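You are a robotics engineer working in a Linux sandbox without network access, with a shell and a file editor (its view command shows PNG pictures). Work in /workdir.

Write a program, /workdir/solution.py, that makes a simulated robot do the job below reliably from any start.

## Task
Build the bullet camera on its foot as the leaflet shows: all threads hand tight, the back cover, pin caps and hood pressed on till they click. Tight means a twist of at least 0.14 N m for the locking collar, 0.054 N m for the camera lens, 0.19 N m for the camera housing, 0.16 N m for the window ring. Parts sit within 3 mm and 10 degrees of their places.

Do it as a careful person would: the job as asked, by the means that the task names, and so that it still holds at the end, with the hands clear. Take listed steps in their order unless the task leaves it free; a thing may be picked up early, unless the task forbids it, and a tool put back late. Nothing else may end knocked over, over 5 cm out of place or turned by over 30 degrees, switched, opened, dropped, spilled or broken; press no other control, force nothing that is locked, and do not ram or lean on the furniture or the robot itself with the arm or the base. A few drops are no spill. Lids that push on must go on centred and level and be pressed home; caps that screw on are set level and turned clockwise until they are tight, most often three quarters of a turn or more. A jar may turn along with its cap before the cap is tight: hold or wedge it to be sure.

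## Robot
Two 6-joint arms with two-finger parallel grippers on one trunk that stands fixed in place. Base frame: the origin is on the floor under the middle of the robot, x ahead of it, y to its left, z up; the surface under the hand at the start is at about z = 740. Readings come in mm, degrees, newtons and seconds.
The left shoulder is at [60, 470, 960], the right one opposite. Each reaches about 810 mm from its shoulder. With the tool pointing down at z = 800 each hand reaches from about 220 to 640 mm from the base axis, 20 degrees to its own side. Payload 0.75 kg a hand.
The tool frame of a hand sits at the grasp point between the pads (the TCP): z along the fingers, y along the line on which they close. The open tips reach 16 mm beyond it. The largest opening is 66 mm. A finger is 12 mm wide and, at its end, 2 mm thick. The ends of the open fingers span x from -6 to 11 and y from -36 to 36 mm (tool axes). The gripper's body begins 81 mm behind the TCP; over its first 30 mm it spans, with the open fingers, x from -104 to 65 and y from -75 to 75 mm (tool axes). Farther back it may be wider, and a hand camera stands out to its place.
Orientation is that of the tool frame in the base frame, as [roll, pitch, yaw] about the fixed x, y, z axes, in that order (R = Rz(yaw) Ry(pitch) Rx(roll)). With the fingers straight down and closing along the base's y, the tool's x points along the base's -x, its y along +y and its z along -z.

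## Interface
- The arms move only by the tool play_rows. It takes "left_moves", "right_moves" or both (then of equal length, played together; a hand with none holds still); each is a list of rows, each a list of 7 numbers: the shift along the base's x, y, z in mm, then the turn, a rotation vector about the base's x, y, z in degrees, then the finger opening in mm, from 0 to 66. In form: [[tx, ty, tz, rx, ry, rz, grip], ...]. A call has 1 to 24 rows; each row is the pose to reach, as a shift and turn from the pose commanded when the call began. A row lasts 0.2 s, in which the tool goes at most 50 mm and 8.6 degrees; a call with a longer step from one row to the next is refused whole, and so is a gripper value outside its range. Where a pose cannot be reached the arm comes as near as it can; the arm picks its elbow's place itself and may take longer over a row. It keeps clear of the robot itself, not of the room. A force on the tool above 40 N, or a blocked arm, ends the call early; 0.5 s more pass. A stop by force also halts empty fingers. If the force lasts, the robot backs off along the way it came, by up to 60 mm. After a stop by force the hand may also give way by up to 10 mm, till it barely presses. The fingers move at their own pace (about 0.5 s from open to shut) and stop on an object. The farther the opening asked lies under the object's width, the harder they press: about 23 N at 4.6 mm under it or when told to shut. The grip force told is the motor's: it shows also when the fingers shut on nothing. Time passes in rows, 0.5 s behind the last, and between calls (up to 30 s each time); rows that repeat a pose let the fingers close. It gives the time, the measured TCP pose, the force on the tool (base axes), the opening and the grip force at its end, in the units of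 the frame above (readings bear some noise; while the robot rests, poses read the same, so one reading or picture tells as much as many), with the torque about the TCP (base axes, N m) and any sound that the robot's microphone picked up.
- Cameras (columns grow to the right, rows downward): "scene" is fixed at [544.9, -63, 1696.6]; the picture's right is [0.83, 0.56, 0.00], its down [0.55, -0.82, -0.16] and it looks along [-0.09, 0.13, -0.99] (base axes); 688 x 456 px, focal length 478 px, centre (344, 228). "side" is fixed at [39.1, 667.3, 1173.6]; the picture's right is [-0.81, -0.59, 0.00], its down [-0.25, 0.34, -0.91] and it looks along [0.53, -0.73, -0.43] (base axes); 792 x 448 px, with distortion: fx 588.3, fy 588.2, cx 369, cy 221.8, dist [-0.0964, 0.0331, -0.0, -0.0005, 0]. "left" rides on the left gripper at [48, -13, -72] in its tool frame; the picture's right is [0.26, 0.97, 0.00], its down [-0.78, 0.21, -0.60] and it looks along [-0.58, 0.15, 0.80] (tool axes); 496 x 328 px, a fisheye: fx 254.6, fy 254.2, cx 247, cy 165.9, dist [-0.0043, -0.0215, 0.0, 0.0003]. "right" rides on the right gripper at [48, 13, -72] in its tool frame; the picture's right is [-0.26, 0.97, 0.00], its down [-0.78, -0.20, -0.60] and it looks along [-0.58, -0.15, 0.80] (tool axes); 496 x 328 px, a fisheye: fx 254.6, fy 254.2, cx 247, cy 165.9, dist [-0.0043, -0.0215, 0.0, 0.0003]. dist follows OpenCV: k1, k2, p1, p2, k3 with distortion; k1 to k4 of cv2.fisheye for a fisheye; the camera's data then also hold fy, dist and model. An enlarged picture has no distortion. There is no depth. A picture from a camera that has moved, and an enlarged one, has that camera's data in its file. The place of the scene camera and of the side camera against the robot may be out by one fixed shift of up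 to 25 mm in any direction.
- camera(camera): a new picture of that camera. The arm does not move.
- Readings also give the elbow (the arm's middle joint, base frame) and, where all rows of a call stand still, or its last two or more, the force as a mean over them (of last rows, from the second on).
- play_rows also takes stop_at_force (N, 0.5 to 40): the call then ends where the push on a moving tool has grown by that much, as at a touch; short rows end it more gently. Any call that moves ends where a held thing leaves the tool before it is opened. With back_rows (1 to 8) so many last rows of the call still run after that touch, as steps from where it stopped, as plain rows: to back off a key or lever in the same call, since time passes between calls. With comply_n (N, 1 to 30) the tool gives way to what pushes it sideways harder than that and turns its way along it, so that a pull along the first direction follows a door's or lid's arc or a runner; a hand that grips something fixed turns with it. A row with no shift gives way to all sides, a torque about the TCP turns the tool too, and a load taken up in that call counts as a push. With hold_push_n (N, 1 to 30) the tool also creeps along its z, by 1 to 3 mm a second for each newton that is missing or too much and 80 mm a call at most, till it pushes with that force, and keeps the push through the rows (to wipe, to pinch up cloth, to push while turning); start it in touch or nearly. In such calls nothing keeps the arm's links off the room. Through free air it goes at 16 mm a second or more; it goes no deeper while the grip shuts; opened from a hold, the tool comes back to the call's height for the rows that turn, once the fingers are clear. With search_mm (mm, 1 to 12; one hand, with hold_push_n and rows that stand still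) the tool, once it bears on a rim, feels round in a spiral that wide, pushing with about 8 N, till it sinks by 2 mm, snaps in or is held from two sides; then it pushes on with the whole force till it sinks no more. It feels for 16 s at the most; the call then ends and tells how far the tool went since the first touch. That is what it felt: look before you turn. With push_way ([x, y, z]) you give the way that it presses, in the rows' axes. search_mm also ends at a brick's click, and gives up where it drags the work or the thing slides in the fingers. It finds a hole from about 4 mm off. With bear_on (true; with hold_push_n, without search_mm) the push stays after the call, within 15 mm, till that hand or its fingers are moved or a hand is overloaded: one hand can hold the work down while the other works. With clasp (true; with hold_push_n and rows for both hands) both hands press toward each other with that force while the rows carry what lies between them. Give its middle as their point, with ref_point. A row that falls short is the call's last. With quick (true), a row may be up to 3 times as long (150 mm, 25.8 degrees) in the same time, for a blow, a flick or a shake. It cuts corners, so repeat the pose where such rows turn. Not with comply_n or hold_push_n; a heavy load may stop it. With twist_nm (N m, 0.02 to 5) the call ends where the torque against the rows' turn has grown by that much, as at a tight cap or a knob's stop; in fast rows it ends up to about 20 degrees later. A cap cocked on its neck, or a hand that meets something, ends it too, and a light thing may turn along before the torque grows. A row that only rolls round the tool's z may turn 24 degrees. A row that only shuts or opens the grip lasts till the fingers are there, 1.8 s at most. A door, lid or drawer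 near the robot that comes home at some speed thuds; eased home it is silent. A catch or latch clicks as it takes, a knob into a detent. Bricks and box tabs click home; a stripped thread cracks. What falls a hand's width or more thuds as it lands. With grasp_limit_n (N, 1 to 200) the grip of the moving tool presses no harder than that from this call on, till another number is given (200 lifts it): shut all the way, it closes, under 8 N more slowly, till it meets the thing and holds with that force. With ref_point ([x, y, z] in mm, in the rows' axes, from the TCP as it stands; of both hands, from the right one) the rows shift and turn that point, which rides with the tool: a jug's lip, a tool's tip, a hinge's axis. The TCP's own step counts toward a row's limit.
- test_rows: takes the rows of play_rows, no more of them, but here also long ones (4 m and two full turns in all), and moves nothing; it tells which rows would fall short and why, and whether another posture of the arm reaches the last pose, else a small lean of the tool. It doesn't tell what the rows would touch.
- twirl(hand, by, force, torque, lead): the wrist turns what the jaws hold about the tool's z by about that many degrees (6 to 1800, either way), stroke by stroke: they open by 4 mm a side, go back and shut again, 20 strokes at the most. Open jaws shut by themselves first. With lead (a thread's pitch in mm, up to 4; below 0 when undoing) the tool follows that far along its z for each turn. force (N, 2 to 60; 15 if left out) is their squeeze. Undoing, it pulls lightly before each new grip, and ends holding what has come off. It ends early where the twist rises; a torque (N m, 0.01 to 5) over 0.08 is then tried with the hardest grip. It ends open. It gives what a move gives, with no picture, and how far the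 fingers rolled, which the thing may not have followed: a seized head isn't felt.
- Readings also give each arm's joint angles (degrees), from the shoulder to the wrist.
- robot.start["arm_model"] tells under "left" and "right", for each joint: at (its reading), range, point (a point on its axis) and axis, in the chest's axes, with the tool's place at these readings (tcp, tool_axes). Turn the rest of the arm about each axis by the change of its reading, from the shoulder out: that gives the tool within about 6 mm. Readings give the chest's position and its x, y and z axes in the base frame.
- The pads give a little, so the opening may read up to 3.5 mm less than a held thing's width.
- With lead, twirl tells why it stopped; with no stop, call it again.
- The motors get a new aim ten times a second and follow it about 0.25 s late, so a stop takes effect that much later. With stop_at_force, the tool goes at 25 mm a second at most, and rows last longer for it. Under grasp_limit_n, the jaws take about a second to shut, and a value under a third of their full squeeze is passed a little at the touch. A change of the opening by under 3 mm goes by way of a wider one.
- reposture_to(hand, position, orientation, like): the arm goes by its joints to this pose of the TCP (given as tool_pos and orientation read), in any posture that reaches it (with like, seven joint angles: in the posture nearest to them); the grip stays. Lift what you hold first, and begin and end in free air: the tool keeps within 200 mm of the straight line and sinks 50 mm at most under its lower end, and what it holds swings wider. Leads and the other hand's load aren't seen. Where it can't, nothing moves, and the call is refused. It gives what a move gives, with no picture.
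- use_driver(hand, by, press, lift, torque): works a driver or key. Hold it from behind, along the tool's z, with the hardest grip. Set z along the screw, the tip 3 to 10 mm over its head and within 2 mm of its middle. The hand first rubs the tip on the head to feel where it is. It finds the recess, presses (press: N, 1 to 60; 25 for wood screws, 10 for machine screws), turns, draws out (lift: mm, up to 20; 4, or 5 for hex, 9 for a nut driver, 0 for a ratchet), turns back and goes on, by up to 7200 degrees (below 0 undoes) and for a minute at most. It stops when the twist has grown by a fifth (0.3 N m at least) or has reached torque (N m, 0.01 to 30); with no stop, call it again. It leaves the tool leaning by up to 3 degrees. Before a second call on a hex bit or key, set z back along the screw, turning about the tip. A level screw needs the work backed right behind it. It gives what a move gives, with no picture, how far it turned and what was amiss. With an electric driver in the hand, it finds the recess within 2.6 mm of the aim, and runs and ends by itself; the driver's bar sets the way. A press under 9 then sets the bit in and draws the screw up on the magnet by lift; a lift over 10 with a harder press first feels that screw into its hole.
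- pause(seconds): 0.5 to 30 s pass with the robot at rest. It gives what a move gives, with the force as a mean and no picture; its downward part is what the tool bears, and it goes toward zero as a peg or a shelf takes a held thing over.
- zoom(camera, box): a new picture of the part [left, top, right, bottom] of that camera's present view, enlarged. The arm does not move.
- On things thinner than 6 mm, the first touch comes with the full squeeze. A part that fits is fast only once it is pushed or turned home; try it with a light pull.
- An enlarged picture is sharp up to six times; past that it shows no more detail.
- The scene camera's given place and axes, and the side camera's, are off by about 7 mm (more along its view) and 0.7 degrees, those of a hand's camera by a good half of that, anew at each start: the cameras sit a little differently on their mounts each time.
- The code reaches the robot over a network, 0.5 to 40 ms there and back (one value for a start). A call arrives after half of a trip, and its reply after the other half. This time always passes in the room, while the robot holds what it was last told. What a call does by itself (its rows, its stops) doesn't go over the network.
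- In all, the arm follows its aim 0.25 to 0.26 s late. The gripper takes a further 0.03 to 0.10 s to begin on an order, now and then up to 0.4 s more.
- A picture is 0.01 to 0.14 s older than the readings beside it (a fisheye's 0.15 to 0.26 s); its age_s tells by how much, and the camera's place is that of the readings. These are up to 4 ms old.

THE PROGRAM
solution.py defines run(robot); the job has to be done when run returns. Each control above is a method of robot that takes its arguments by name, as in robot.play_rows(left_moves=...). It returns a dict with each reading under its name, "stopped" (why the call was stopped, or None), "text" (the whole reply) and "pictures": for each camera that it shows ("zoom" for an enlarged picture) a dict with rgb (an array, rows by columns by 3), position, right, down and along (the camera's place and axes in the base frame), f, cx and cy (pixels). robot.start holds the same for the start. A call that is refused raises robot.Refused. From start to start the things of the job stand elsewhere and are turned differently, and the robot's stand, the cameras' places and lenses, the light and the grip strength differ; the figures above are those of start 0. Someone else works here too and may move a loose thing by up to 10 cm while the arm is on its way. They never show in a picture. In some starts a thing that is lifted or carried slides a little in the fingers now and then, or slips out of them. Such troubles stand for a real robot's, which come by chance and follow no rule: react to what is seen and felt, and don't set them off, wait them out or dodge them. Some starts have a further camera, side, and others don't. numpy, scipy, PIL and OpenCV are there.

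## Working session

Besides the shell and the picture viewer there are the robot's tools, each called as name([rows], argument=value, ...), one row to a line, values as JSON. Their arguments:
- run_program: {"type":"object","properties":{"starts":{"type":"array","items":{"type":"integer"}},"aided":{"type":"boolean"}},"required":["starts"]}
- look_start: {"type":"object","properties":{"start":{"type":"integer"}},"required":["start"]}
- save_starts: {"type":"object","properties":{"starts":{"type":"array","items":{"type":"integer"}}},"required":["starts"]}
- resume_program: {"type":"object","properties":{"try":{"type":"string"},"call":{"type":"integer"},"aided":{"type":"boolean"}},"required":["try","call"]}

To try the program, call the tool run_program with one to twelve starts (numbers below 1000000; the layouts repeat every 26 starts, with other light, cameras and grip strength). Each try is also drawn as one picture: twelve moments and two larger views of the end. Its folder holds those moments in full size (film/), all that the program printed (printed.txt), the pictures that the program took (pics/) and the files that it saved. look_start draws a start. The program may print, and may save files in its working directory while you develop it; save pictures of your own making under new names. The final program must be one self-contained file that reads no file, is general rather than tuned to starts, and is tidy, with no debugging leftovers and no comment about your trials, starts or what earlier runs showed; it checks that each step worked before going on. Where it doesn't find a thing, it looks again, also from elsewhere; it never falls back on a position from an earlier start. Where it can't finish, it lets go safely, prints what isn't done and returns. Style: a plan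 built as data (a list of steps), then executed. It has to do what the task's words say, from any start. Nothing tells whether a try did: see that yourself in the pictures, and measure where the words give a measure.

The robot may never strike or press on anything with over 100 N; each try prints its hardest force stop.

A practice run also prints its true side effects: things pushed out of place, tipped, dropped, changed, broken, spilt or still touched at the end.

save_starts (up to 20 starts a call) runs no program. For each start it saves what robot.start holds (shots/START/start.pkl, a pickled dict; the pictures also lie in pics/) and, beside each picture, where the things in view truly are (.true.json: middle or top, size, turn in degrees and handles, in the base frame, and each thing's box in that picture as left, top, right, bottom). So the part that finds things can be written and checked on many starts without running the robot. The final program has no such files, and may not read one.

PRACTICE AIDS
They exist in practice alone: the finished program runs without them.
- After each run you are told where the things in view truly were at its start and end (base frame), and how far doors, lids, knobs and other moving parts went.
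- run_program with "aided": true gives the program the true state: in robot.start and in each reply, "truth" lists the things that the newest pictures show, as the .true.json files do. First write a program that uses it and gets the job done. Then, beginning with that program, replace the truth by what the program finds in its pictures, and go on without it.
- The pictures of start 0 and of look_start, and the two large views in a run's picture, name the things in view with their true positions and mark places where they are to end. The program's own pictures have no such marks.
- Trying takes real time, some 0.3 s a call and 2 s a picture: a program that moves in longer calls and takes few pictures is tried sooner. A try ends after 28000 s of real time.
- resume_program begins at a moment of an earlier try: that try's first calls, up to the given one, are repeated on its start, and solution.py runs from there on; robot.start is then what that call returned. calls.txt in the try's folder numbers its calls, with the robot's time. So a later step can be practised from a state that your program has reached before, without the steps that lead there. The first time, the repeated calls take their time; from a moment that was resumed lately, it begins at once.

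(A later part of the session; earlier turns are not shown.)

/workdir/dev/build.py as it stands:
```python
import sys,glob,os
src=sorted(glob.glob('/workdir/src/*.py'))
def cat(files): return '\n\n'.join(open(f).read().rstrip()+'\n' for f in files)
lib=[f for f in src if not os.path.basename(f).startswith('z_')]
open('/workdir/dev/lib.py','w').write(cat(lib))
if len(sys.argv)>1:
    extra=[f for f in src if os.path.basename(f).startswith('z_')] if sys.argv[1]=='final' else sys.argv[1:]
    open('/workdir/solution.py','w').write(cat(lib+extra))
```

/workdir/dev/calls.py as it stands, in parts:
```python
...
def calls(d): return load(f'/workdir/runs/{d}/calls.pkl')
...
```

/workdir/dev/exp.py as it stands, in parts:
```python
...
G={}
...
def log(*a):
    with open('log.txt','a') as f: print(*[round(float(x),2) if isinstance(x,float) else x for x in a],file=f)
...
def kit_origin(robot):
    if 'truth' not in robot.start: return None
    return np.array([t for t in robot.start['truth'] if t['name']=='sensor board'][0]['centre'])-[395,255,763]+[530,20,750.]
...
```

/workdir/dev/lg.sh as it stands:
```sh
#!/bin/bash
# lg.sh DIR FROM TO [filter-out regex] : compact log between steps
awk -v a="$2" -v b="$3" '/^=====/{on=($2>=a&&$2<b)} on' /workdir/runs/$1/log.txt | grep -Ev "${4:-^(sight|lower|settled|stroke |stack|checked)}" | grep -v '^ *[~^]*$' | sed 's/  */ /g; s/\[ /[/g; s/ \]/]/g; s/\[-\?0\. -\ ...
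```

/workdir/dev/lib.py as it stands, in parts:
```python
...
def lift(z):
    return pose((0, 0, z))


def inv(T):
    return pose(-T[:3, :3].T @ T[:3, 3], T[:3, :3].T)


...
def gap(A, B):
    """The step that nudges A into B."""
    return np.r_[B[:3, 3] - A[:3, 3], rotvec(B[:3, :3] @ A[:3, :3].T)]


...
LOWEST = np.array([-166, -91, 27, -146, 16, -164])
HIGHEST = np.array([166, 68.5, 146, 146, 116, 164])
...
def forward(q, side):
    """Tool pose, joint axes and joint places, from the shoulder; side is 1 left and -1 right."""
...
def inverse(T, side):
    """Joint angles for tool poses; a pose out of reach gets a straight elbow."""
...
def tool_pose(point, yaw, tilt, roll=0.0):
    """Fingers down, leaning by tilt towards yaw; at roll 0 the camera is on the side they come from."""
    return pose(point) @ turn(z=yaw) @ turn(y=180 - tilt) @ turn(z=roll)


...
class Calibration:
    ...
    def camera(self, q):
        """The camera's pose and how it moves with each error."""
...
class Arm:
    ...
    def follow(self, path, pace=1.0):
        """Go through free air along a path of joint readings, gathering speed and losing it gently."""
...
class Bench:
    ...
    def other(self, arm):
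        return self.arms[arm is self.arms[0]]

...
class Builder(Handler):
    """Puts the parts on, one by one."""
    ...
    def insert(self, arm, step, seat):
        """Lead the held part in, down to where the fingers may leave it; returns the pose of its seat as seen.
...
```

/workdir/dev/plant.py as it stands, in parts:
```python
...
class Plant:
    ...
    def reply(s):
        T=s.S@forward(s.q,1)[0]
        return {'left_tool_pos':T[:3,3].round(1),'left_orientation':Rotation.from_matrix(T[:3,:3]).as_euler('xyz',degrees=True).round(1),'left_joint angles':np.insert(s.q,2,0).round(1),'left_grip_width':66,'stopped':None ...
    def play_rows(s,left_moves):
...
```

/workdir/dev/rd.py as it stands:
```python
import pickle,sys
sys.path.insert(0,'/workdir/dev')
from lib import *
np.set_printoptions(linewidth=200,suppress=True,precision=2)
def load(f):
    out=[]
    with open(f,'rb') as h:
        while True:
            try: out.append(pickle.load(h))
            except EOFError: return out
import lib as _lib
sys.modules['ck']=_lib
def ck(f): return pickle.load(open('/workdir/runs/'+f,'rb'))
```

```bash
cd /workdir; cat dev/exp.py dev/calls.py; dev/lg.sh 038_start4 12 13 '^(sight|stack|checked)' | head -60
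```

```text
# ---- dev helpers
import pickle,sys,time,traceback
np.set_printoptions(linewidth=200,suppress=True,precision=2)
G={}
NAME={'sealing ring':'seal','power board':'power','sensor board':'sensor','infrared board':'infrared','short spacer':'spacer','locking collar':'collar','back cover':'cover','camera lens':'lens','pin cap':'cap','camera housing':'housing','window ring':'window','sun hood':'hood'}
def log(*a):
    with open('log.txt','a') as f: print(*[round(float(x),2) if isinstance(x,float) else x for x in a],file=f)
_n=[0]
def snap(view,items,name='',others=()):
    im=np.ascontiguousarray(view.rgb.copy())
    for k,(s,T) in enumerate(items):
        p,t,g=view.edges_of(s,T,[o for j,o in enumerate(items) if j!=k]+list(others))
        if not len(p): continue
        u,n=view.normals(apply(T,p),t@T[:3,:3].T); o,c=view.offsets(u,n,2)
        for q,oo,cc in zip(u,o,c):
            cv2.circle(im,(int(round(q[0]*8)),int(round(q[1]*8))),5,(0,255,0) if cc>0 and abs(oo)<1.3 else (255,0,255),-1,cv2.LINE_AA,3)
    if not hasattr(view,'num'):
        _n[0]+=1; view.num=_n[0]; view.name=name
        with open('views.pkl','ab') as f: pickle.dump((_n[0],name,dict(view.lens,rgb=cv2.imencode('.jpg',view.rgb,[1,97])[1]),view.T,getattr(view,'q',None),getattr(view,'width',None),[T for s,T in view.screens],[(p.kind,p.T,p.fitted) for p in G['b'].parts] if 'b' in G else []),f)
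    cv2.imwrite(f'v{view.num:03d}_{view.name}.jpg',im[...,::-1],[1,90])
    return view.num
def truth_of(reply,K):
    out=[]
    for t in reply.get('truth',[]):
        if t['name'] in NAME:
            n=NAME[t['name']]; out.append((n,pose(np.array(t['centre'])-K-UP*t['size'][2]/2)@turn(z=t['yaw']+90),t['tilt']))
    return out
def tru(kind,near):
    b=G['b']
    if b.K is None: return ''
    L=[(norm(T[:3,3]-near),'%.0f %.0f %.1f y%.0f t%d'%(*T[:3,3],yaw_of(T),t)) for n,T,t in truth_of({'truth':b.robot.truths},b.K) if n==kind]
    return 'TRUE '+min(L)[1] if L else ''
def dbg(tag,*a):
    b=G.get('b')
    if a and isinstance(a[-1],list) and a[-1] and isinstance(a[-1][0],View):
        what,f,T,views=a; shape=SHAPES[what] if isinstance(what,str) else what; ns=[]
        for view,sh in zip(views,f.shifts):
            view.items=getattr(view,'items',[])+[(shape,f.T if tag=='stack' else pose(sh)@f.T)]; ns.append(snap(view,view.items,tag))
        log(f'{tag} v{ns[0]}',what if isinstance(what,str) else '','%.2f/%d'%(f.share,f.count),gap(T,f.T).round(1),'at',f.T[:3,3].round(1),'tilt %.1f'%angle(f.T[:3,2],UP),tru(what,f.T[:3,3]) if isinstance(what,str) else f.shifts[-1].round(1))
    elif tag=='plan':
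        l=a[0]; G_=inv(l.part.T)@l.tool; log('plan',l.part.kind,l.part.middle.round(),'tilt %.0f'%angle(l.part.T[:3,2],UP),'cost %.1f'%l.cost,l.arm.hand,'lean %.0f grasp %.0f'%(angle(l.tool[:3,2],-UP),angle(G_[:3,2],-UP)*np.sign(-G_[2,0])),'w',l.width,l.opening,'LAST' if l.last else 'to %s t%.0f'%(l.goal[:3,3].round(),angle(l.goal[:3,2],UP)),'t',b.robot.last.get('time'))
    elif tag=='found':
        for p in a: log('found',p.kind,'q%.2f'%p.quality,p.middle.round(),'t%.0f y%.0f'%(angle(p.T[:3,2],UP),yaw_of(p.T)),tru(p.kind,p.T[:3,3]))
    else: log(tag,*[tru(x.kind,x.T[:3,3]) if isinstance(x,Part) else x for x in a])
def kit_origin(robot):
    if 'truth' not in robot.start: return None
    return np.array([t for t in robot.start['truth'] if t['name']=='sensor board'][0]['centre'])-[395,255,763]+[530,20,750.]
def lean(r): return {**{k:v for k,v in r.items() if k not in('pictures','text')},'pictures':{c:{k:v for k,v in p.items() if k!='rgb'} for c,p in (r.get('pictures') or {}).items()}}
class Spy:
    def __init__(s,robot): s.r=robot; s.start=s.last=robot.start; s.Refused=robot.Refused; s.n=0; s.truths=list(robot.start.get('truth',[])); pickle.dump(lean(robot.start),open('start.pkl','wb'))
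    def __getattr__(s,name):
        def call(**kw):
            r=getattr(s.r,name)(**kw); s.n+=1; s.last={**s.last,**r}
            if r.get('truth'):
                new=r['truth']; many=('short spacer','pin cap')
                s.truths=new+[t for t in s.truths if not any(u['name']==t['name'] and (t['name'] not in many or norm(np.subtract(u['centre'],t['centre']))<6) for u in new)][:40]
            if r.get('heard'): log('HEARD',r['heard'])
            if r.get('stopped'): log('STOPPED',r['stopped'])
            with open('calls.pkl','ab') as f: pickle.dump((s.n,name,kw,lean(r)),f)
            return r
        return call
def _ck():
    import types
    m=types.ModuleType('ck'); sys.modules['ck']=m
    for n,c in list(globals().items()):
        if isinstance(c,type) and c.__module__ in(__name__,'ck'):
            c.__module__='ck'; setattr(m,n,c)
def save(b,tag):
    _ck(); r=b.robot; b.calls=r.n; b.robot=None
    for a in b.arms: a.robot=None
    pickle.dump(b,open(f'ck_{tag}.pkl','wb')); b.robot=r
    for a in b.arms: a.robot=r
    log('CHECKPOINT',tag,'call',r.n,'t',r.last.get('time'))
def restore(robot,f):
    _ck(); b=pickle.load(open('/workdir/runs/'+f,'rb')); b.robot=robot; robot.n=getattr(b,'calls',0); G['b']=b
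    for a in b.arms: a.robot=robot
    b.site=getattr(b,'site',pose())
    return b
def run(robot):
    try: run2(Spy(robot))
    except Exception: log(traceback.format_exc())
import sys; sys.path.insert(0,"/workdir/dev")
from rd import *
np.set_printoptions(linewidth=220,suppress=True)
def calls(d): return load(f'/workdir/runs/{d}/calls.pkl')
def stops(d): return [(n,r['stopped'][:60]) for n,name,kw,r in calls(d) if r.get('stopped')]
def show(d,hand,a,b,ref=None):
    for n,name,kw,r in calls(d):
        if a<=n<=b and name=='play_rows' and hand+'_moves' in kw:
            rows=np.array(kw[hand+'_moves']); p=np.array(r[hand+'_tool_pos']); ref=p if ref is None else ref; j=np.array(r[hand+'_joint angles'])[[0,1,3,4,5,6]]
            print(n,'t%.0f'%r['time'],len(rows),rows[-1].round(1),'pos',(p-ref).round(1),'w',r[hand+'_grip_width'],'F',np.array(r[hand+'_force']).round(),'Mz',r[hand+'_moment'][2],'q',j,(r['stopped'] or '')[:18],r.get('heard') or '')
if __name__=='__main__':
    if len(sys.argv)==2: print(*stops(sys.argv[1]),sep='\n')
    else: show(sys.argv[1],sys.argv[2],int(sys.argv[3]),int(sys.argv[4]))
===== 12 cap t 1325.2 call 1027 cpu 140 real 2830 rss 263
plan cap [-219. 190. -6.] tilt 92 cost 16.5 left lean 37 grasp 55 w 9.0 22.0 LAST t 1325.2
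seen v141 cap 0.72/0 [1.3 -0.1 -0.7 -0.2 1.2 -0.7] at [-211.8 190.8 -6.4] tilt 90.6 TRUE -218 190 -12.0 y9 t90
unsettled [-9.38 2.45 58.7]
lower 0 [-9.38 2.45 64.12] [0.1 0.5 3.9]
lower 0 [-9.47 2.55 64.02] [0.5 0. 3.3]
lower 0 [-9.47 2.55 64.02] [0.3 -0.5 2.5]
lower 0 [-9.47 2.55 64.02] [-0.2 -0.7 2.8]
lower 0 [-9.57 2.55 63.92] [0.5 -0.2 1.6]
lower 1 [-2.75 0.82 63.35] [-3.7 4.3 3.2]
lower 0 [-2.43 0.52 63.37] [0. -0.4 3.1]
lower 1 [-2.04 -1.43 64.12] [-4.1 5.3 1.]
lower 2 [0.26 -0.34 62.84] [-2.1 3. 3.7]
lower 3 [0.35 -0.32 62.84] [-1.1 1.6 4.]
unsettled [0.88 -0.92 65.96]
plan cap [-218. 190. -6.] tilt 91 cost 20.8 left lean 36 grasp 55 w 9.0 22.0 LAST t 1369.9
seen v142 cap 0.77/0 [-0.1 -0. -0.7 -0.2 1. 0.] at [-211.9 190.8 -7.1] tilt 89.6 TRUE -218 190 -12.0 y9 t90
unsettled [0.48 1.03 58.99]
lower 0 [1.59 1.62 62.51] [-1.1 -0.3 3.4]
lower 0 [1.59 1.62 62.51] [-0.6 0.9 3.5]
lower 1 [1.22 2.43 62.] [1.8 0. -0.3]
lower 2 [1.49 -2.06 64.22] [-1.9 7.4 2.]
lower 0 [0.81 -0.45 63.] [0.9 -2.7 1.8]
lower 1 [0.71 -0.34 62.91] [1.2 -2.9 2.3]
lower 2 [0.68 -0.23 62.78] [0.4 -3.2 2.1]
lower 3 [0.58 -0.13 62.79] [-0.4 -2.3 1.7]
unsettled [0.38 0.79 65.01]
plan cap [-218. 190. -7.] tilt 90 cost 20.8 left lean 40 grasp 50 w 9.0 22.0 LAST t 1405.1
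seen v143 cap 0.74/0 [-0.1 -0. -0. 0. -0.2 0.] at [-212. 190.8 -7.1] tilt 89.8 TRUE -218 190 -12.0 y9 t90
unsettled [0.93 5.88 60.79]
lower 0 [0.31 6.2 64.54] [-0.1 3.8 2.5]
lower 0 [0.31 6.11 64.44] [-0.5 2.6 2.9]
lower 1 [-0.83 2.47 63.67] [-1.8 6.5 1.6]
lower 0 [-0.83 2.27 63.76] [-1.1 5.5 1.4]
lower 1 [0.65 -0.57 65.5] [-1.5 5.5 1.8]
lower 2 [-0.51 -1.27 63.92] [-0.6 5.3 4.1]
lower 3 [-0.51 -1.37 63.92] [-0.5 4.7 2.9]
unsettled [-0.59 -2.09 66.72]
plan cap [-218. 190. -7.] tilt 90 cost 20.8 left lean 40 grasp 50 w 9.0 22.0 LAST t 1439.8
seen v144 cap 0.75/0 [0.2 -0. -0.4 0.1 -0.5 0.1] at [-211.8 190.8 -7.5] tilt 90.3 TRUE -218 190 -12.0 y9 t90
unsettled [-4.09 -5.69 62.94]
lower 0 [-3.65 -6.1 67.64] [1. -1. 3.1]
lower 0 [-3.74 -6. 67.64] [0.4 -2. 3.5]
lower 0 [-3.74 -5.9 67.54] [1. -1.6 3.7]
lower 0 [-3.73 -5.81 67.44] [0. 0.1 2.9]
lower 0 [-3.83 -5.81 67.44] [0.9 -1.1 4.1]
lower 1 [-1.29 -3.86 67.59] [-3.2 2. -4.]
lower 2 [1.42 -4.39 67.72] [0. -4.1 1.6]
lower 3 [0.93 0.61 65.85] [1. -6.9 -4.2]
lower 0 [-1.38 0.33 66.08] [2.5 3.8 2.5]
lower 1 [-0.68 -5.5 68.35] [-2.3 4.1 -1.4]
lower 2 [1.45 0.2 69.88] [1.7 -6.5 -4.9]
lower 3 [1.89 0.36 68.38] [-0.1 -1.3 4.]
unsettled [1.08 1.88 70.39]
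plan cap [-218. 190. -8.] tilt 90 cost 20.9 left lean 35 grasp 55 w 9.0 22.0 LAST t 1477.9
seen v145 cap 0.74/0 [-0.2 -0.2 0.2 -0.1 0.4 -0.1] at [-212. 190.6 -7.4] tilt 89.8 TRUE -218 190 -12.0 y9 t90
unsettled [-2.19 5.4 61.74]
lower 0 [-2.58 5.97 64.07] [-1.6 3.3 4.]
lower 0 [-2.58 5.87 64.06] [-1.5 2.6 3.4]
lower 1 [-0.8 1.43 63.86] [-3.8 5.8 2.8]
```

```bash
cd /workdir; python dev/calls.py 038_start4 left 1028 1062 | cut -c1-230; python - <<'E'
import sys; sys.path.insert(0,'dev')
from calls import *
for n,name,kw,r in calls('038_start4'):
    if 1028<=n<=1036: print(n,name,{k:v for k,v in r.items() if k in('stopped','heard','left_elbow','short','note') or not any(k.startswith(p) for p in ('left','right','chest','truth','pict'))})
E
```

```text
1029 t1337 24 [-247.4  203.4 -116.8   67.   -20.1 -117.6   22. ] pos [0. 0. 0.] w 21.8 F [ 2. -0.  4.] Mz 0.05 q [ 64.7  10.1 140.6 -67.7  38.4 -47.8]  
1030 t1338 2 [  2.   -6.1 -30.9  -0.8  -0.1   0.   22. ] pos [ 0.   0.  -0.2] w 21.8 F [ 2. -1.  4.] Mz 0.05 q [ 64.7  10.1 140.6 -67.8  38.4 -47.8]  
1031 t1338 1 [ 0.  0.  0.  0.  0.  0. 22.] pos [-0.1  0.1 -0.2] w 21.8 F [ 1. -1.  3.] Mz 0.01 q [ 64.7  10.1 140.6 -67.8  38.3 -47.8]  
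1034 t1339 4 [ 10.4   0.6 -59.3  -0.4   1.8  -0.4  22. ] pos [-0.1  0.4 -1.9] w 21.8 F [0. 1. 4.] Mz 0.02 q [ 64.7  10.5 140.6 -68.1  38.3 -47.4]  
1035 t1340 3 [  8.7  -2.9 -56.6   0.    0.    0.   22. ] pos [-0.1  0.4 -2. ] w 21.8 F [0. 1. 5.] Mz 0.03 q [ 64.7  10.5 140.6 -68.1  38.3 -47.4]  
1036 t1341 3 [  8.2  -2.5 -56.4   0.    0.    0.   22. ] pos [-0.2  0.4 -2. ] w 21.8 F [1. 1. 3.] Mz 0.04 q [ 64.8  10.5 140.6 -68.1  38.3 -47.4]  
1037 t1342 3 [  8.3  -2.5 -56.4   0.    0.    0.   22. ] pos [-0.2  0.4 -2.1] w 21.8 F [1. 0. 4.] Mz 0.02 q [ 64.8  10.5 140.6 -68.1  38.3 -47.4]  
1038 t1342 3 [  8.3  -2.5 -56.3   0.    0.    0.   22. ] pos [-0.3  0.5 -2.1] w 21.8 F [1. 1. 4.] Mz 0.01 q [ 64.8  10.5 140.6 -68.1  38.3 -47.4]  
1039 t1343 3 [  8.4  -2.6 -56.3   0.    0.    0.   22. ] pos [-0.4  0.5 -2.2] w 21.8 F [1. 0. 4.] Mz 0.02 q [ 64.8  10.5 140.6 -68.1  38.3 -47.4]  
1040 t1344 3 [  8.5  -2.7 -56.2   0.    0.    0.   22. ] pos [-0.4  0.5 -2.2] w 21.8 F [-0.  0.  4.] Mz 0.01 q [ 64.8  10.5 140.7 -68.1  38.3 -47.4]  
1041 t1344 3 [  8.5  -2.6 -56.2   0.    0.    0.   22. ] pos [-0.5  0.5 -2.3] w 21.8 F [0. 0. 4.] Mz 0.02 q [ 64.8  10.5 140.7 -68.1  38.3 -47.4]  
1042 t1345 3 [  8.6  -2.6 -56.1   0.    0.    0.   22. ] pos [-0.4  0.2 -2.3] w 21.8 F [ 1. -1.  4.] Mz 0.07 q [ 64.8  10.5 140.7 -68.2  38.2 -47.4]  
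1043 t1346 3 [  8.5  -2.3 -56.1   0.    0.    0.   22. ] pos [-0.5  0.3 -2.3] w 21.8 F [ 0. -1.  3.] Mz 0.04 q [ 64.8  10.5 140.7 -68.2  38.2 -47.4]  
1044 t1347 3 [  8.6  -2.4 -56.1   0.    0.    0.   22. ] pos [-0.5  0.3 -2.4] w 21.8 F [ 0. -1.  4.] Mz 0.02 q [ 64.8  10.5 140.7 -68.2  38.2 -47.4]  
1045 t1348 3 [  8.6  -2.4 -56.    0.    0.    0.   22. ] pos [-0.5  0.4 -2.4] w 21.8 F [ 1. -0.  3.] Mz 0.04 q [ 64.8  10.5 140.7 -68.2  38.2 -47.4]  
1046 t1348 3 [  8.6  -2.5 -56.    0.    0.    0.   22. ] pos [-0.6  0.5 -2.2] w 21.8 F [ 0. -1.  3.] Mz 0.01 q [ 64.8  10.5 140.7 -68.3  38.2 -47.4]  
1047 t1349 3 [  8.7  -2.6 -56.2   0.    0.    0.   22. ] pos [-0.6  0.6 -2.2] w 21.8 F [ 1. -1.  3.] Mz -0.01 q [ 64.8  10.5 140.7 -68.3  38.2 -47.4]  
1048 t1350 3 [  8.7  -2.7 -56.2   0.    0.    0.   22. ] pos [-0.7  0.6 -2.3] w 21.8 F [0. 0. 4.] Mz 0.04 q [ 64.8  10.5 140.7 -68.3  38.2 -47.3]  
1049 t1350 2 [ 8.9 -2.2 -2.8  0.   0.   0.  22. ] pos [-0.7  0.6 -2.3] w 21.8 F [0. 0. 4.] Mz 0.03 q [ 64.8  10.5 140.7 -68.3  38.2 -47.3]  
1050 t1351 2 [ 8.9 -2.2 -2.8  0.   0.   0.  22. ] pos [-0.8  0.7 -2.4] w 21.8 F [0. 0. 3.] Mz 0.01 q [ 64.8  10.5 140.7 -68.3  38.2 -47.3]  
1051 t1352 2 [ 9.  -2.3 -2.8  0.   0.   0.  22. ] pos [-0.8  0.7 -2.4] w 21.8 F [ 0. -0.  2.] Mz 0.0 q [ 64.8  10.5 140.7 -68.3  38.2 -47.3]  
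1052 t1353 2 [ 9.  -2.3 -2.8  0.   0.   0.  22. ] pos [-0.8  0.7 -2.4] w 21.8 F [-0. -1.  3.] Mz 0.0 q [ 64.8  10.5 140.8 -68.3  38.2 -47.3]  
1053 t1353 2 [ 9.  -2.3 -2.8  0.   0.   0.  22. ] pos [-0.9  0.7 -2.5] w 21.8 F [ 0. -0.  2.] Mz 0.04 q [ 64.8  10.5 140.8 -68.3  38.2 -47.3]  
1054 t1354 2 [ 9.6 -2.6  0.5  0.   0.   0.  22. ] pos [ 6. -1. -3.] w 21.8 F [-4.  4.  3.] Mz 0.21 q [ 63.5  11.1 139.8 -68.4  37.7 -48.5]  
1055 t1355 2 [-10.2   5.9  -2.3   0.    0.    0.   22. ] pos [ 6.3 -1.3 -3. ] w 21.8 F [ 0. -0.  3.] Mz 0.01 q [ 63.5  11.1 139.8 -68.5  37.7 -48.5]  
1056 t1356 2 [ 3.7 -2.8  2.5  0.   0.   0.  22. ] pos [ 6.7 -3.2 -2.2] w 21.8 F [-4.  5.  1.] Mz -0.01 q [ 63.5  11.1 139.4 -68.   37.7 -49.2]  
1057 t1357 2 [ 2.4  1.2 -2.5  0.   0.   0.  22. ] pos [ 9.  -2.1 -3.5] w 21.8 F [-2.  3.  4.] Mz 0.06 q [ 63.   11.4 139.4 -68.7  37.4 -49.2]  
1058 t1358 2 [-1.7 -0.8 -1.8  0.   0.   0.  22. ] pos [ 9.1 -2.1 -3.5] w 21.8 F [-1.  2.  4.] Mz 0.0 q [ 63.   11.4 139.3 -68.7  37.4 -49.1]  
1059 t1358 3 [ -3.8   3.  -64.5   0.    0.    0.   22. ] pos [ 9.2 -2.2 -3.5] w 21.8 F [-3.  2.  4.] Mz 0.04 q [ 63.   11.4 139.3 -68.7  37.4 -49.1]  
1060 t1359 3 [ -2.    4.1 -66.7   0.    0.    0.   22. ] pos [ 9.2 -2.2 -3.5] w 21.8 F [-2.  2.  4.] Mz 0.02 q [ 63.   11.4 139.3 -68.7  37.4 -49.1]  
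1061 t1360 3 [ -1.1   2.1 -65.9   0.    0.    0.   22. ] pos [ 9.2 -2.2 -3.5] w 21.8 F [-2.  2.  3.] Mz 0.04 q [ 63.   11.4 139.3 -68.7  37.4 -49.1]  
1062 t1361 3 [ -1.7   3.1 -66.4   0.    0.    0.   22. ] pos [ 9.3 -2.3 -3.5] w 21.8 F [-2.  2.  4.] Mz 0.0 q [ 63.   11.4 139.3 -68.7  37.4 -49.1]  
1028 play_rows {'stopped': None, 'time': 1331.6, 'left_elbow': [264.2, 286.9, 1096.2]}
1029 play_rows {'stopped': None, 'time': 1336.9, 'left_elbow': [107.0, 370.1, 1245.0]}
1030 play_rows {'stopped': None, 'time': 1337.7, 'left_elbow': [107.8, 369.0, 1244.9]}
1031 play_rows {'stopped': None, 'time': 1338.4, 'left_elbow': [107.8, 369.0, 1244.9]}
1032 camera {'stopped': None, 'taken': ''}
1033 zoom {'stopped': None, '5.45 times; it has an f, cx and cy of its own': ''}
1034 play_rows {'stopped': None, 'time': 1339.4, 'left_elbow': [108.0, 368.0, 1244.0]}
1035 play_rows {'stopped': None, 'time': 1340.2, 'left_elbow': [108.0, 368.0, 1244.0]}
1036 play_rows {'stopped': None, 'time': 1340.9, 'left_elbow': [108.0, 368.0, 1244.0]}
```

```bash
cd /workdir; cat > dev/x_t.py <<'E'
def run2(robot):
    b=Builder(robot); G['b']=b; b.K=kit_origin(robot)
    arm=b.arms[0]
    arm.follow([arm.park]); b.arms[1].follow([b.arms[1].park])
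    q=np.array([64.7,10.1,140.6,-67.7,38.4,-47.8])
    T=forward(q,1)[0]
    arm.opening=22
    arm.follow([inverse(lift(120)@T,1),inverse(lift(60)@T,1),inverse(lift(30)@T,1),inverse(lift(10)@T,1)])
    log(arm.q,arm.reply['text'])
    r=robot.test_rows(left_moves=[[0,0,-10*i,0,0,0,22] for i in range(1,8)]); log('TEST',r)
    r=robot.play_rows(left_moves=[[0,0,-10*i,0,0,0,22] for i in range(1,4)]); log('PLAY',{k:v for k,v in r.items() if k not in('truth','pictures')})
    r=robot.test_rows(left_moves=[[0,0,10*i,0,0,0,22] for i in range(1,8)]); log('TEST',r)
    r=robot.test_rows(left_moves=[[100*i,0,50,0,0,0,22] for i in range(1,8)]); log('TEST',r)
    p=robot.camera(camera='side')['pictures']['side'] if 'side' in robot.start['pictures'] else robot.camera(camera='scene')['pictures']['scene']
    cv2.imwrite('a.png',p['rgb'][...,::-1])
E
python dev/build.py dev/exp.py dev/x_t.py
```

```text
(no output)
```

run_program(starts=[4], aided=true)

```text
start 4: the program ran to its end; ended at 14 s after 9 calls; force stops 0; side effects: none; picture: runs/039_start4/film.png
truly, at the start (base frame, mm): sealing ring middle [575.0, 301.0, 760.0], turned -90.0 degrees; power board middle [485.0, 305.0, 763.0], turned -90.0 degrees; sensor board middle [395.0, 305.0, 763.0], turned -90.0 degrees; infrared board middle [395.0, 225.0, 762.0], turned -90.0 degrees; short spacer middle [294.0, 366.0, 745.0], turned -104.0 degrees; short spacer middle [418.0, -8.0, 755.0], turned 90.0 degrees; short spacer middle [326.0, -121.0, 755.0], turned 46.0 degrees; short spacer middle [582.0, 44.0, 755.0], turned 52.0 degrees; locking collar middle [503.0, 9.0, 756.0], turned 158.0 degrees; back cover middle [291.0, 187.0, 769.0], turned 56.0 degrees; camera lens middle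 [679.0, -187.0, 748.0], turned -17.0 degrees; pin cap middle [312.0, 260.0, 744.0], turned -81.0 degrees; pin cap middle [626.0, -222.0, 756.0], turned -178.0 degrees; camera housing middle [305.0, -32.0, 774.0], turned -165.0 degrees; window ring middle [491.0, -72.0, 758.0], turned -3.0 degrees; sun hood middle [535.0, -210.0, 773.0], turned -4.0 degrees
truly, at the end (base frame, mm): sealing ring middle [575.0, 301.0, 760.0], turned -90.0 degrees; power board middle [485.0, 305.0, 763.0], turned -90.0 degrees; sensor board middle [395.0, 305.0, 763.0], turned -90.0 degrees; infrared board middle [395.0, 225.0, 762.0], turned -90.0 degrees; short spacer middle [294.0, 366.0, 745.0], turned -104.0 degrees; short spacer middle [418.0, -8.0, 755.0], turned 90.0 degrees; short spacer middle [326.0, -121.0, 755.0], turned 46.0 degrees; short spacer middle [582.0, 44.0, 755.0], turned 52.0 degrees; locking collar middle [503.0, 9.0, 756.0], turned 158.0 degrees; back cover middle [291.0, 187.0, 769.0], turned 56.0 degrees; camera lens middle [679.0, -187.0, 748.0], turned -17.0 degrees; pin cap middle [312.0, 260.0, 744.0], turned -81.0 degrees; pin cap middle [626.0, -222.0, 756.0], turned -178.0 degrees; camera housing middle [305.0, -32.0, 774.0], turned -165.0 degrees; window ring middle [491.0, -72.0, 758.0], turned -3.0 degrees; sun hood middle [535.0, -210.0, 773.0], turned -4.0 degrees
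```

```bash
cd /workdir; cat runs/039_start4/log.txt | cut -c1-1500
```

```text
[ 65.2    9.5  140.62 -66.93  39.48 -48.71] time: 13.5
left_tool_pos: [288.1, 254.5, 827.7]
left_orientation: [179.9, -37.5, 8.9]
left_force: [1.9, -1.7, 4.2]
left_moment: [0.15, -0.02, 0.04]
left_grip_width: 21.8
left_gripper_force: 0.1
left_joint angles: [65.3, 9.5, 0.0, 140.6, -66.8, 39.6, -48.9]
left_elbow: [105.0, 372.0, 1246.1]
right_tool_pos: [329.9, -440.7, 1018.4]
right_orientation: [-179.7, 0.1, 180.0]
right_force: [5.1, 1.1, 0.6]
right_moment: [-0.02, -0.04, -0.09]
right_grip_width: 65.9
right_gripper_force: 0.1
right_joint angles: [6.5, -15.9, 0.0, 114.8, -0.3, 81.1, 6.5]
right_elbow: [34.9, -472.9, 1265.0]
left joints allow a turn about the tool's z of: [120.0, -220.0]
chest position: [-0.1, 0.1, 960.0]
chest axes: [[1.0, 0.0, 0.0], [0.0, 1.0, 0.0], [0.0, 0.0, 1.0]]
TEST {'stopped': None, 'text': "left hand would fall short: row 1, 2, 3, 4, 5, 6, 7 (row 1: the arm would meet the robot's body; short by 6.0 mm and 0.0 degrees; no clear posture reaches the last pose from here; it does with the tool turned by [-4.0, 30.0, 0.0] degrees about the base axes)", 'left hand would fall short': "row 1, 2, 3, 4, 5, 6, 7 (row 1: the arm would meet the robot's body; short by 6.0 mm and 0.0 degrees; no clear posture reaches the last pose from here; it does with the tool turned by [-4.0, 30.0, 0.0] degrees about the base axes)", 'truth': [{'name': 'sealing ring', 'centre': [575.0, 301.0, 760.0], 'size': [56.0, 56.0, 4.0], 'yaw': -90.0, 'tilt': 0, 'foot_top_z': [758.0, 762.0]}, {'name': 'power board', 'centre': [485.0, 305.0, 763.0], 'size': [45.0, 45.0, 10.0], 'yaw': -90.0, 'tilt': 0, 'foot_top_z': [758.0, 768.0]}, {'name': 'sensor board', 'centre': [395.0, 305.0, 763.0], 'size': [45.0, 45.0, 10.0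], 'yaw': -90.0, 'tilt': 0, 'foot_top_z': [758.0, 768.0]}, {'name': 'infrared board', 'centre': [395.0, 225.0, 762.0], 'size': [45.0, 45.0, 9.0], 'yaw': -90.0, 'tilt': 0, 'foot_top_z': [758.0, 767.0]}, {'name': 'short spacer', 'centre': [294.0, 366.0, 745.0], 'size': [9.0, 9.0, 11.0], 'yaw': -104.0, 'tilt': 0, 'foot_top_z': [740.0, 751.0]}, {'name': 'short spacer', 'centre': [418.0, -8.0, 755.0], 'size': [9.0, 9.0, 11.0], 'yaw': 90.0, 'tilt': 0, 'foot_top_z': [750.0, 761.0]}, {'name': 'short spacer', 'centre': [326.0, -121.0, 755.0], 'size': [9.0, 9.0, 11.0], 'y
PLAY {'stopped': None, 'text': "time: 14.2\nleft_tool_pos: [288.0, 254.2, 823.4]\nleft_orientation: [-180.0, -37.4, 8.8]\nleft_force: [1.3, -0.8, 4.5]\nleft_moment: [0.16, -0.03, 0.05]\nleft_grip_width: 21.8\nleft_gripper_force: 0.1\nleft_joint angles: [65.3, 10.4, 0.0, 140.6, -67.7, 39.2, -47.7]\nleft_elbow: [107.0, 367.9, 1244.0]\nleft hand out of reach, approached as far as the arm can: row 1 (row 1: the arm would meet the robot's body; short by 6.0 mm and 0.0 degrees)\nright_tool_pos: [329.8, -440.7, 1018.4]\nright_orientation: [-179.7, 0.1, 180.0]\nright_force: [5.5, 0.7, 1.2]\nright_moment: [-0.02, -0.05, -0.04]\nright_grip_width: 65.9\nright_gripper_force: 0.0\nright_joint angles: [6.5, -15.9, 0.0, 114.8, -0.3, 81.1, 6.5]\nright_elbow: [34.9, -472.9, 1265.0]\nleft joints allow a turn about the tool's z of: [0.0, -220.0]\nchest position: [-0.1, 0.1, 960.0]\nchest axes: [[1.0, 0.0, 0.0], [0.0, 1.0, 0.0], [0.0, 0.0, 1.0]]", 'time': 14.2, 'left_tool_pos': [288.0, 254.2, 823.4], 'left_orientation': [-180.0, -37.4, 8.8], 'left_force': [1.3, -0.8, 4.5], 'left_moment': [0.16, -0.03, 0.05], 'left_grip_width': 21.8, 'left_gripper_force': 0.1, 'left_joint angles': [65.3, 10.4, 0.0, 140.6, -67.7, 39.2, -47.7], 'left_elbow':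 [107.0, 367.9, 1244.0], 'left hand out of reach, approached as far as the arm can': "row 1 (row 1: the arm would meet the robot's body; short by 6.0 mm and 0.0 degrees)", 'right_tool_pos': [329.8, -440.7, 1018.4], 'right_orientation': [-179.7, 0.1, 180.0], 'rig
TEST {'stopped': None, 'text': 'every row is in reach', 'every row is in reach': '', 'truth': [{'name': 'sealing ring', 'centre': [575.0, 301.0, 760.0], 'size': [56.0, 56.0, 4.0], 'yaw': -90.0, 'tilt': 0, 'foot_top_z': [758.0, 762.0]}, {'name': 'power board', 'centre': [485.0, 305.0, 763.0], 'size': [45.0, 45.0, 10.0], 'yaw': -90.0, 'tilt': 0, 'foot_top_z': [758.0, 768.0]}, {'name': 'sensor board', 'centre': [395.0, 305.0, 763.0], 'size': [45.0, 45.0, 10.0], 'yaw': -90.0, 'tilt': 0, 'foot_top_z': [758.0, 768.0]}, {'name': 'infrared board', 'centre': [395.0, 225.0, 762.0], 'size': [45.0, 45.0, 9.0], 'yaw': -90.0, 'tilt': 0, 'foot_top_z': [758.0, 767.0]}, {'name': 'short spacer', 'centre': [294.0, 366.0, 745.0], 'size': [9.0, 9.0, 11.0], 'yaw': -104.0, 'tilt': 0, 'foot_top_z': [740.0, 751.0]}, {'name': 'short spacer', 'centre': [418.0, -8.0, 755.0], 'size': [9.0, 9.0, 11.0], 'yaw': 90.0, 'tilt': 0, 'foot_top_z': [750.0, 761.0]}, {'name': 'short spacer', 'centre': [326.0, -121.0, 755.0], 'size': [9.0, 9.0, 11.0], 'yaw': 46.0, 'tilt': 0, 'foot_top_z': [750.0, 761.0]}, {'name': 'short spacer', 'centre': [582.0, 44.0, 755.0], 'size': [9.0, 9.0, 11.0], 'yaw': 52.0, 'tilt': 0, 'foot_top_z': [750.0, 761.0]}, {'name': 'locking collar', 'centre': [503.0, 9.0, 756.0], 'size': [30.0, 30.0, 12.0], 'yaw': 158.0, 'tilt': 0, 'foot_top_z': [750.0, 762.0]}, {'name': 'back cover', 'centre': [291.0, 187.0, 769.0], 'size': [56.0, 56.0, 76.0], 'yaw': 56.0, 'tilt': 45, 'foot_top_z': [722.0, 816.0]},
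TEST {'stopped': None, 'text': 'left hand would fall short: row 5, 6, 7 (row 5: joint 2 at its end (1 is at the shoulder); short by 53.0 mm and 0.0 degrees; no clear posture reaches the last pose from here)', 'left hand would fall short': 'row 5, 6, 7 (row 5: joint 2 at its end (1 is at the shoulder); short by 53.0 mm and 0.0 degrees; no clear posture reaches the last pose from here)', 'truth': [{'name': 'sealing ring', 'centre': [575.0, 301.0, 760.0], 'size': [56.0, 56.0, 4.0], 'yaw': -90.0, 'tilt': 0, 'foot_top_z': [758.0, 762.0]}, {'name': 'power board', 'centre': [485.0, 305.0, 763.0], 'size': [45.0, 45.0, 10.0], 'yaw': -90.0, 'tilt': 0, 'foot_top_z': [758.0, 768.0]}, {'name': 'sensor board', 'centre': [395.0, 305.0, 763.0], 'size': [45.0, 45.0, 10.0], 'yaw': -90.0, 'tilt': 0, 'foot_top_z': [758.0, 768.0]}, {'name': 'infrared board', 'centre': [395.0, 225.0, 762.0], 'size': [45.0, 45.0, 9.0], 'yaw': -90.0, 'tilt': 0, 'foot_top_z': [758.0, 767.0]}, {'name': 'short spacer', 'centre': [294.0, 366.0, 745.0], 'size': [9.0, 9.0, 11.0], 'yaw': -104.0, 'tilt': 0, 'foot_top_z': [740.0, 751.0]}, {'name': 'short spacer', 'centre': [418.0, -8.0, 755.0], 'size': [9.0, 9.0, 11.0], 'yaw': 90.0, 'tilt': 0, 'foot_top_z': [750.0, 761.0]}, {'name': 'short spacer', 'centre': [326.0, -121.0, 755.0], 'size': [9.0, 9.0, 11.0], 'yaw': 46.0, 'tilt': 0, 'foot_top_z': [750.0, 761.0]}, {'name': 'short spacer', 'centre': [582.0, 44.0, 755.0], 'size': [9.0, 9.0, 11.0], 'yaw': 52.0, 'tilt': 0, 'foot_to
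```

View /workdir/runs/039_start4/film.png

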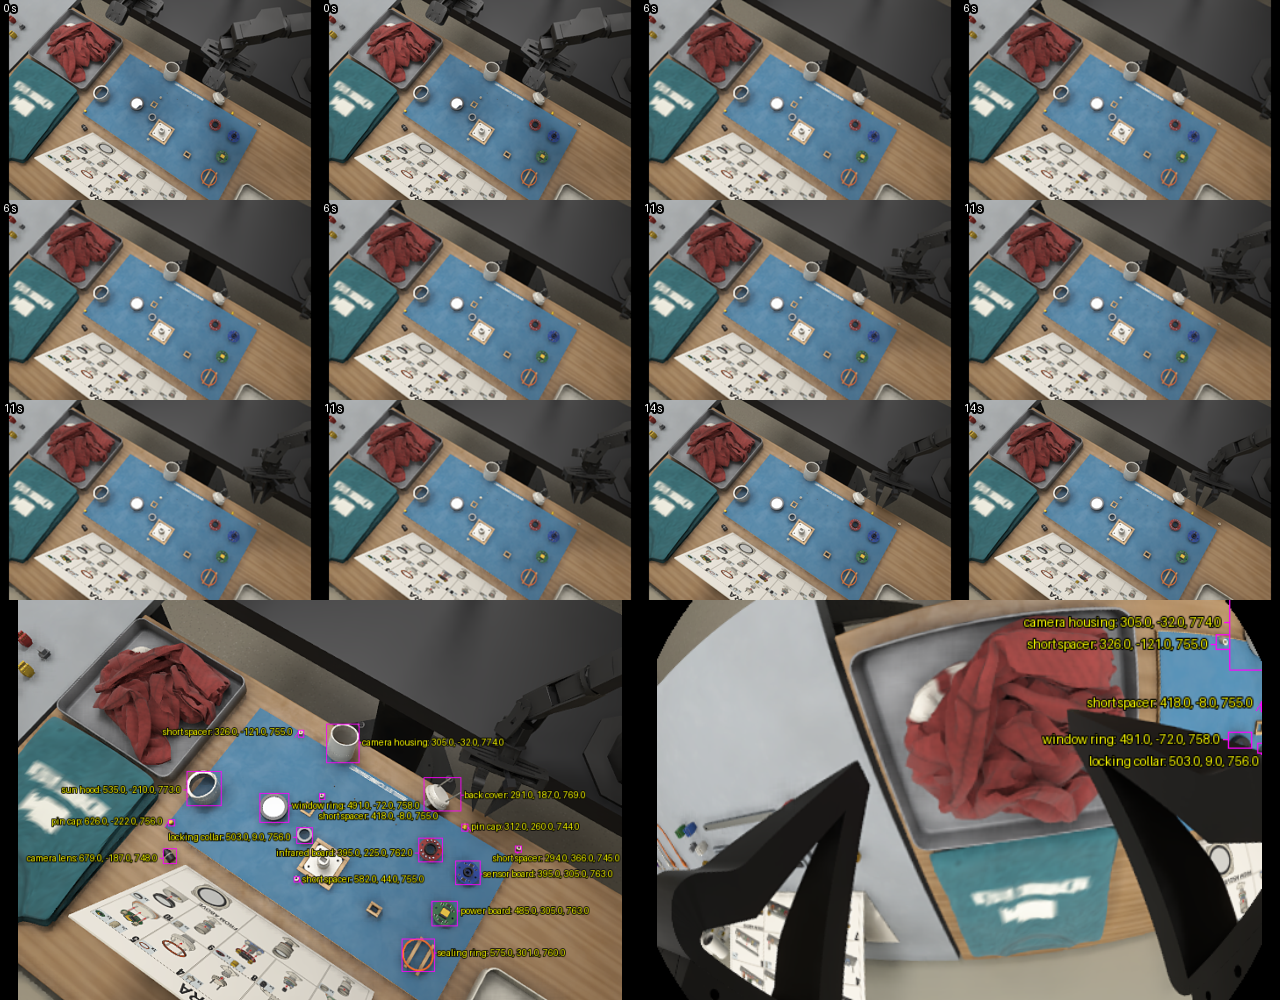

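```bash
cd /workdir; cat > dev/x_t.py <<'E'
def run2(robot):
    b=Builder(robot); G['b']=b; b.K=kit_origin(robot)
    for arm in b.arms: arm.follow([arm.park])
    rng=np.random.default_rng(int(os.getcwd().split('start')[-1])); out=[]; t0=time.time()
    while time.time()-t0<200 and len(out)<500:
        arm=b.arms[rng.integers(2)]; other=b.other(arm)
        p=np.array([rng.uniform(260,400),arm.side*rng.uniform(-120,520),745]); yaw=rng.uniform(0,360); tilt=rng.uniform(-55,55); roll=rng.choice([0,0,0,rng.uniform(-90,90)])
        T=inv(arm.shoulder)@tool_pose(p,yaw,tilt,roll); qs=np.array([inverse(lift(z)@T,arm.side) for z in (0,60,120)])
        if not ((qs>LOWEST)&(qs<HIGHEST)).all(): continue
        zs=np.arange(160,-1,-10); path=[inverse(lift(200)@T,arm.side)]
        mids=[forward(arm.q+(path[0]-arm.q)*s,arm.side)[0] for s in np.linspace(0,1,7)[1:]]
        rows=[[*map(float,gap(arm.command,M)),22.] for M in mids+[lift(z)@T for z in zs]]
        try: r=robot.r.test_rows(**{arm.hand+'_moves':rows})
        except robot.Refused as e: log('refused',e); continue
        out.append((arm.side,arm.shoulder@T,qs[0],r['text']))
    pickle.dump(out,open('map.pkl','wb')); log(len(out),time.time()-t0)
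import os
E
python dev/build.py dev/exp.py dev/x_t.py
```

```text
(no output)
```

run_program(starts=[4,5], aided=true)

```text
start 4: the program ran to its end; ended at 13 s after 502 calls; force stops 0; side effects: none; picture: runs/040_start4/film.png
truly, at the start (base frame, mm): sealing ring middle [575.0, 301.0, 760.0], turned -90.0 degrees; power board middle [485.0, 305.0, 763.0], turned -90.0 degrees; sensor board middle [395.0, 305.0, 763.0], turned -90.0 degrees; infrared board middle [395.0, 225.0, 762.0], turned -90.0 degrees; short spacer middle [294.0, 366.0, 745.0], turned -104.0 degrees; short spacer middle [418.0, -8.0, 755.0], turned 90.0 degrees; short spacer middle [326.0, -121.0, 755.0], turned 46.0 degrees; short spacer middle [582.0, 44.0, 755.0], turned 52.0 degrees; locking collar middle [503.0, 9.0, 756.0], turned 158.0 degrees; back cover middle [291.0, 187.0, 769.0], turned 56.0 degrees; camera lens middle [679.0, -187.0, 748.0], turned -17.0 degrees; pin cap middle [312.0, 260.0, 744.0], turned -81.0 degrees; pin cap middle [626.0, -222.0, 756.0], turned -178.0 degrees; camera housing middle [305.0, -32.0, 774.0], turned -165.0 degrees; window ring middle [491.0, -72.0, 758.0], turned -3.0 degrees; sun hood middle [535.0, -210.0, 773.0], turned -4.0 degrees
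truly, at the end (base frame, mm): sealing ring middle [575.0, 301.0, 760.0], turned -90.0 degrees; power board middle [485.0, 305.0, 763.0], turned -90.0 degrees; sensor board middle [395.0, 305.0, 763.0], turned -90.0 degrees; infrared board middle [395.0, 225.0, 762.0], turned -90.0 degrees; short spacer middle [294.0, 366.0, 745.0], turned -104.0 degrees; short spacer middle [418.0, -8.0, 755.0], turned 90.0 degrees; short spacer middle [326.0, -121.0, 755.0], turned 46.0 degrees; short spacer middle [582.0, 44.0, 755.0], turned 52.0 degrees; locking collar middle [503.0, 9.0, 756.0], turned 158.0 degrees; back cover middle [291.0, 187.0, 769.0], turned 56.0 degrees; camera lens middle [679.0, -187.0, 748.0], turned -17.0 degrees; pin cap middle [312.0, 260.0, 744.0], turned -81.0 degrees; pin cap middle [626.0, -222.0, 756.0], turned -178.0 degrees; camera housing middle [305.0, -32.0, 774.0], turned -165.0 degrees; window ring middle [491.0, -72.0, 758.0], turned -3.0 degrees; sun hood middle [535.0, -210.0, 773.0], turned -4.0 degrees

start 5: the program ran to its end; ended at 9 s after 502 calls; force stops 0; side effects: none; picture: runs/040_start5/film.png
truly, at the start (base frame, mm): sealing ring middle [575.0, 251.0, 760.0], turned -90.0 degrees; power board middle [485.0, 255.0, 763.0], turned -90.0 degrees; sensor board middle [395.0, 255.0, 763.0], turned -90.0 degrees; infrared board middle [395.0, 175.0, 762.0], turned -90.0 degrees; short spacer middle [340.0, 312.0, 755.0], turned 65.0 degrees; short spacer middle [612.0, 167.0, 755.0], turned 106.0 degrees; short spacer middle [436.0, 285.0, 755.0], turned 42.0 degrees; short spacer middle [394.0, -225.0, 755.0], turned -144.0 degrees; locking collar middle [290.0, 212.0, 746.0], turned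 -79.0 degrees; back cover middle [612.0, 61.0, 788.0], turned -47.0 degrees; camera lens middle [311.0, 161.0, 753.0], turned 45.0 degrees; pin cap middle [579.0, -77.0, 756.0], turned 39.0 degrees; pin cap middle [327.0, -121.0, 756.0], turned 178.0 degrees; camera housing middle [345.0, -210.0, 777.0], turned 1.0 degrees; window ring middle [397.0, -64.0, 758.0], turned 140.0 degrees; sun hood middle [526.0, -203.0, 773.0], turned 111.0 degrees
truly, at the end (base frame, mm): sealing ring middle [575.0, 251.0, 760.0], turned -90.0 degrees; power board middle [485.0, 255.0, 763.0], turned -90.0 degrees; sensor board middle [395.0, 255.0, 763.0], turned -90.0 degrees; infrared board middle [395.0, 175.0, 762.0], turned -90.0 degrees; short spacer middle [340.0, 312.0, 755.0], turned 65.0 degrees; short spacer middle [612.0, 167.0, 755.0], turned 106.0 degrees; short spacer middle [436.0, 285.0, 755.0], turned 42.0 degrees; short spacer middle [394.0, -225.0, 755.0], turned -144.0 degrees; locking collar middle [290.0, 212.0, 746.0], turned -79.0 degrees; back cover middle [612.0, 61.0, 788.0], turned -47.0 degrees; camera lens middle [311.0, 161.0, 753.0], turned 45.0 degrees; pin cap middle [579.0, -77.0, 756.0], turned 39.0 degrees; pin cap middle [327.0, -121.0, 756.0], turned 178.0 degrees; camera housing middle [345.0, -210.0, 777.0], turned 1.0 degrees; window ring middle [397.0, -64.0, 758.0], turned 140.0 degrees; sun hood middle [526.0, -203.0, 773.0], turned 111.0 degrees
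```

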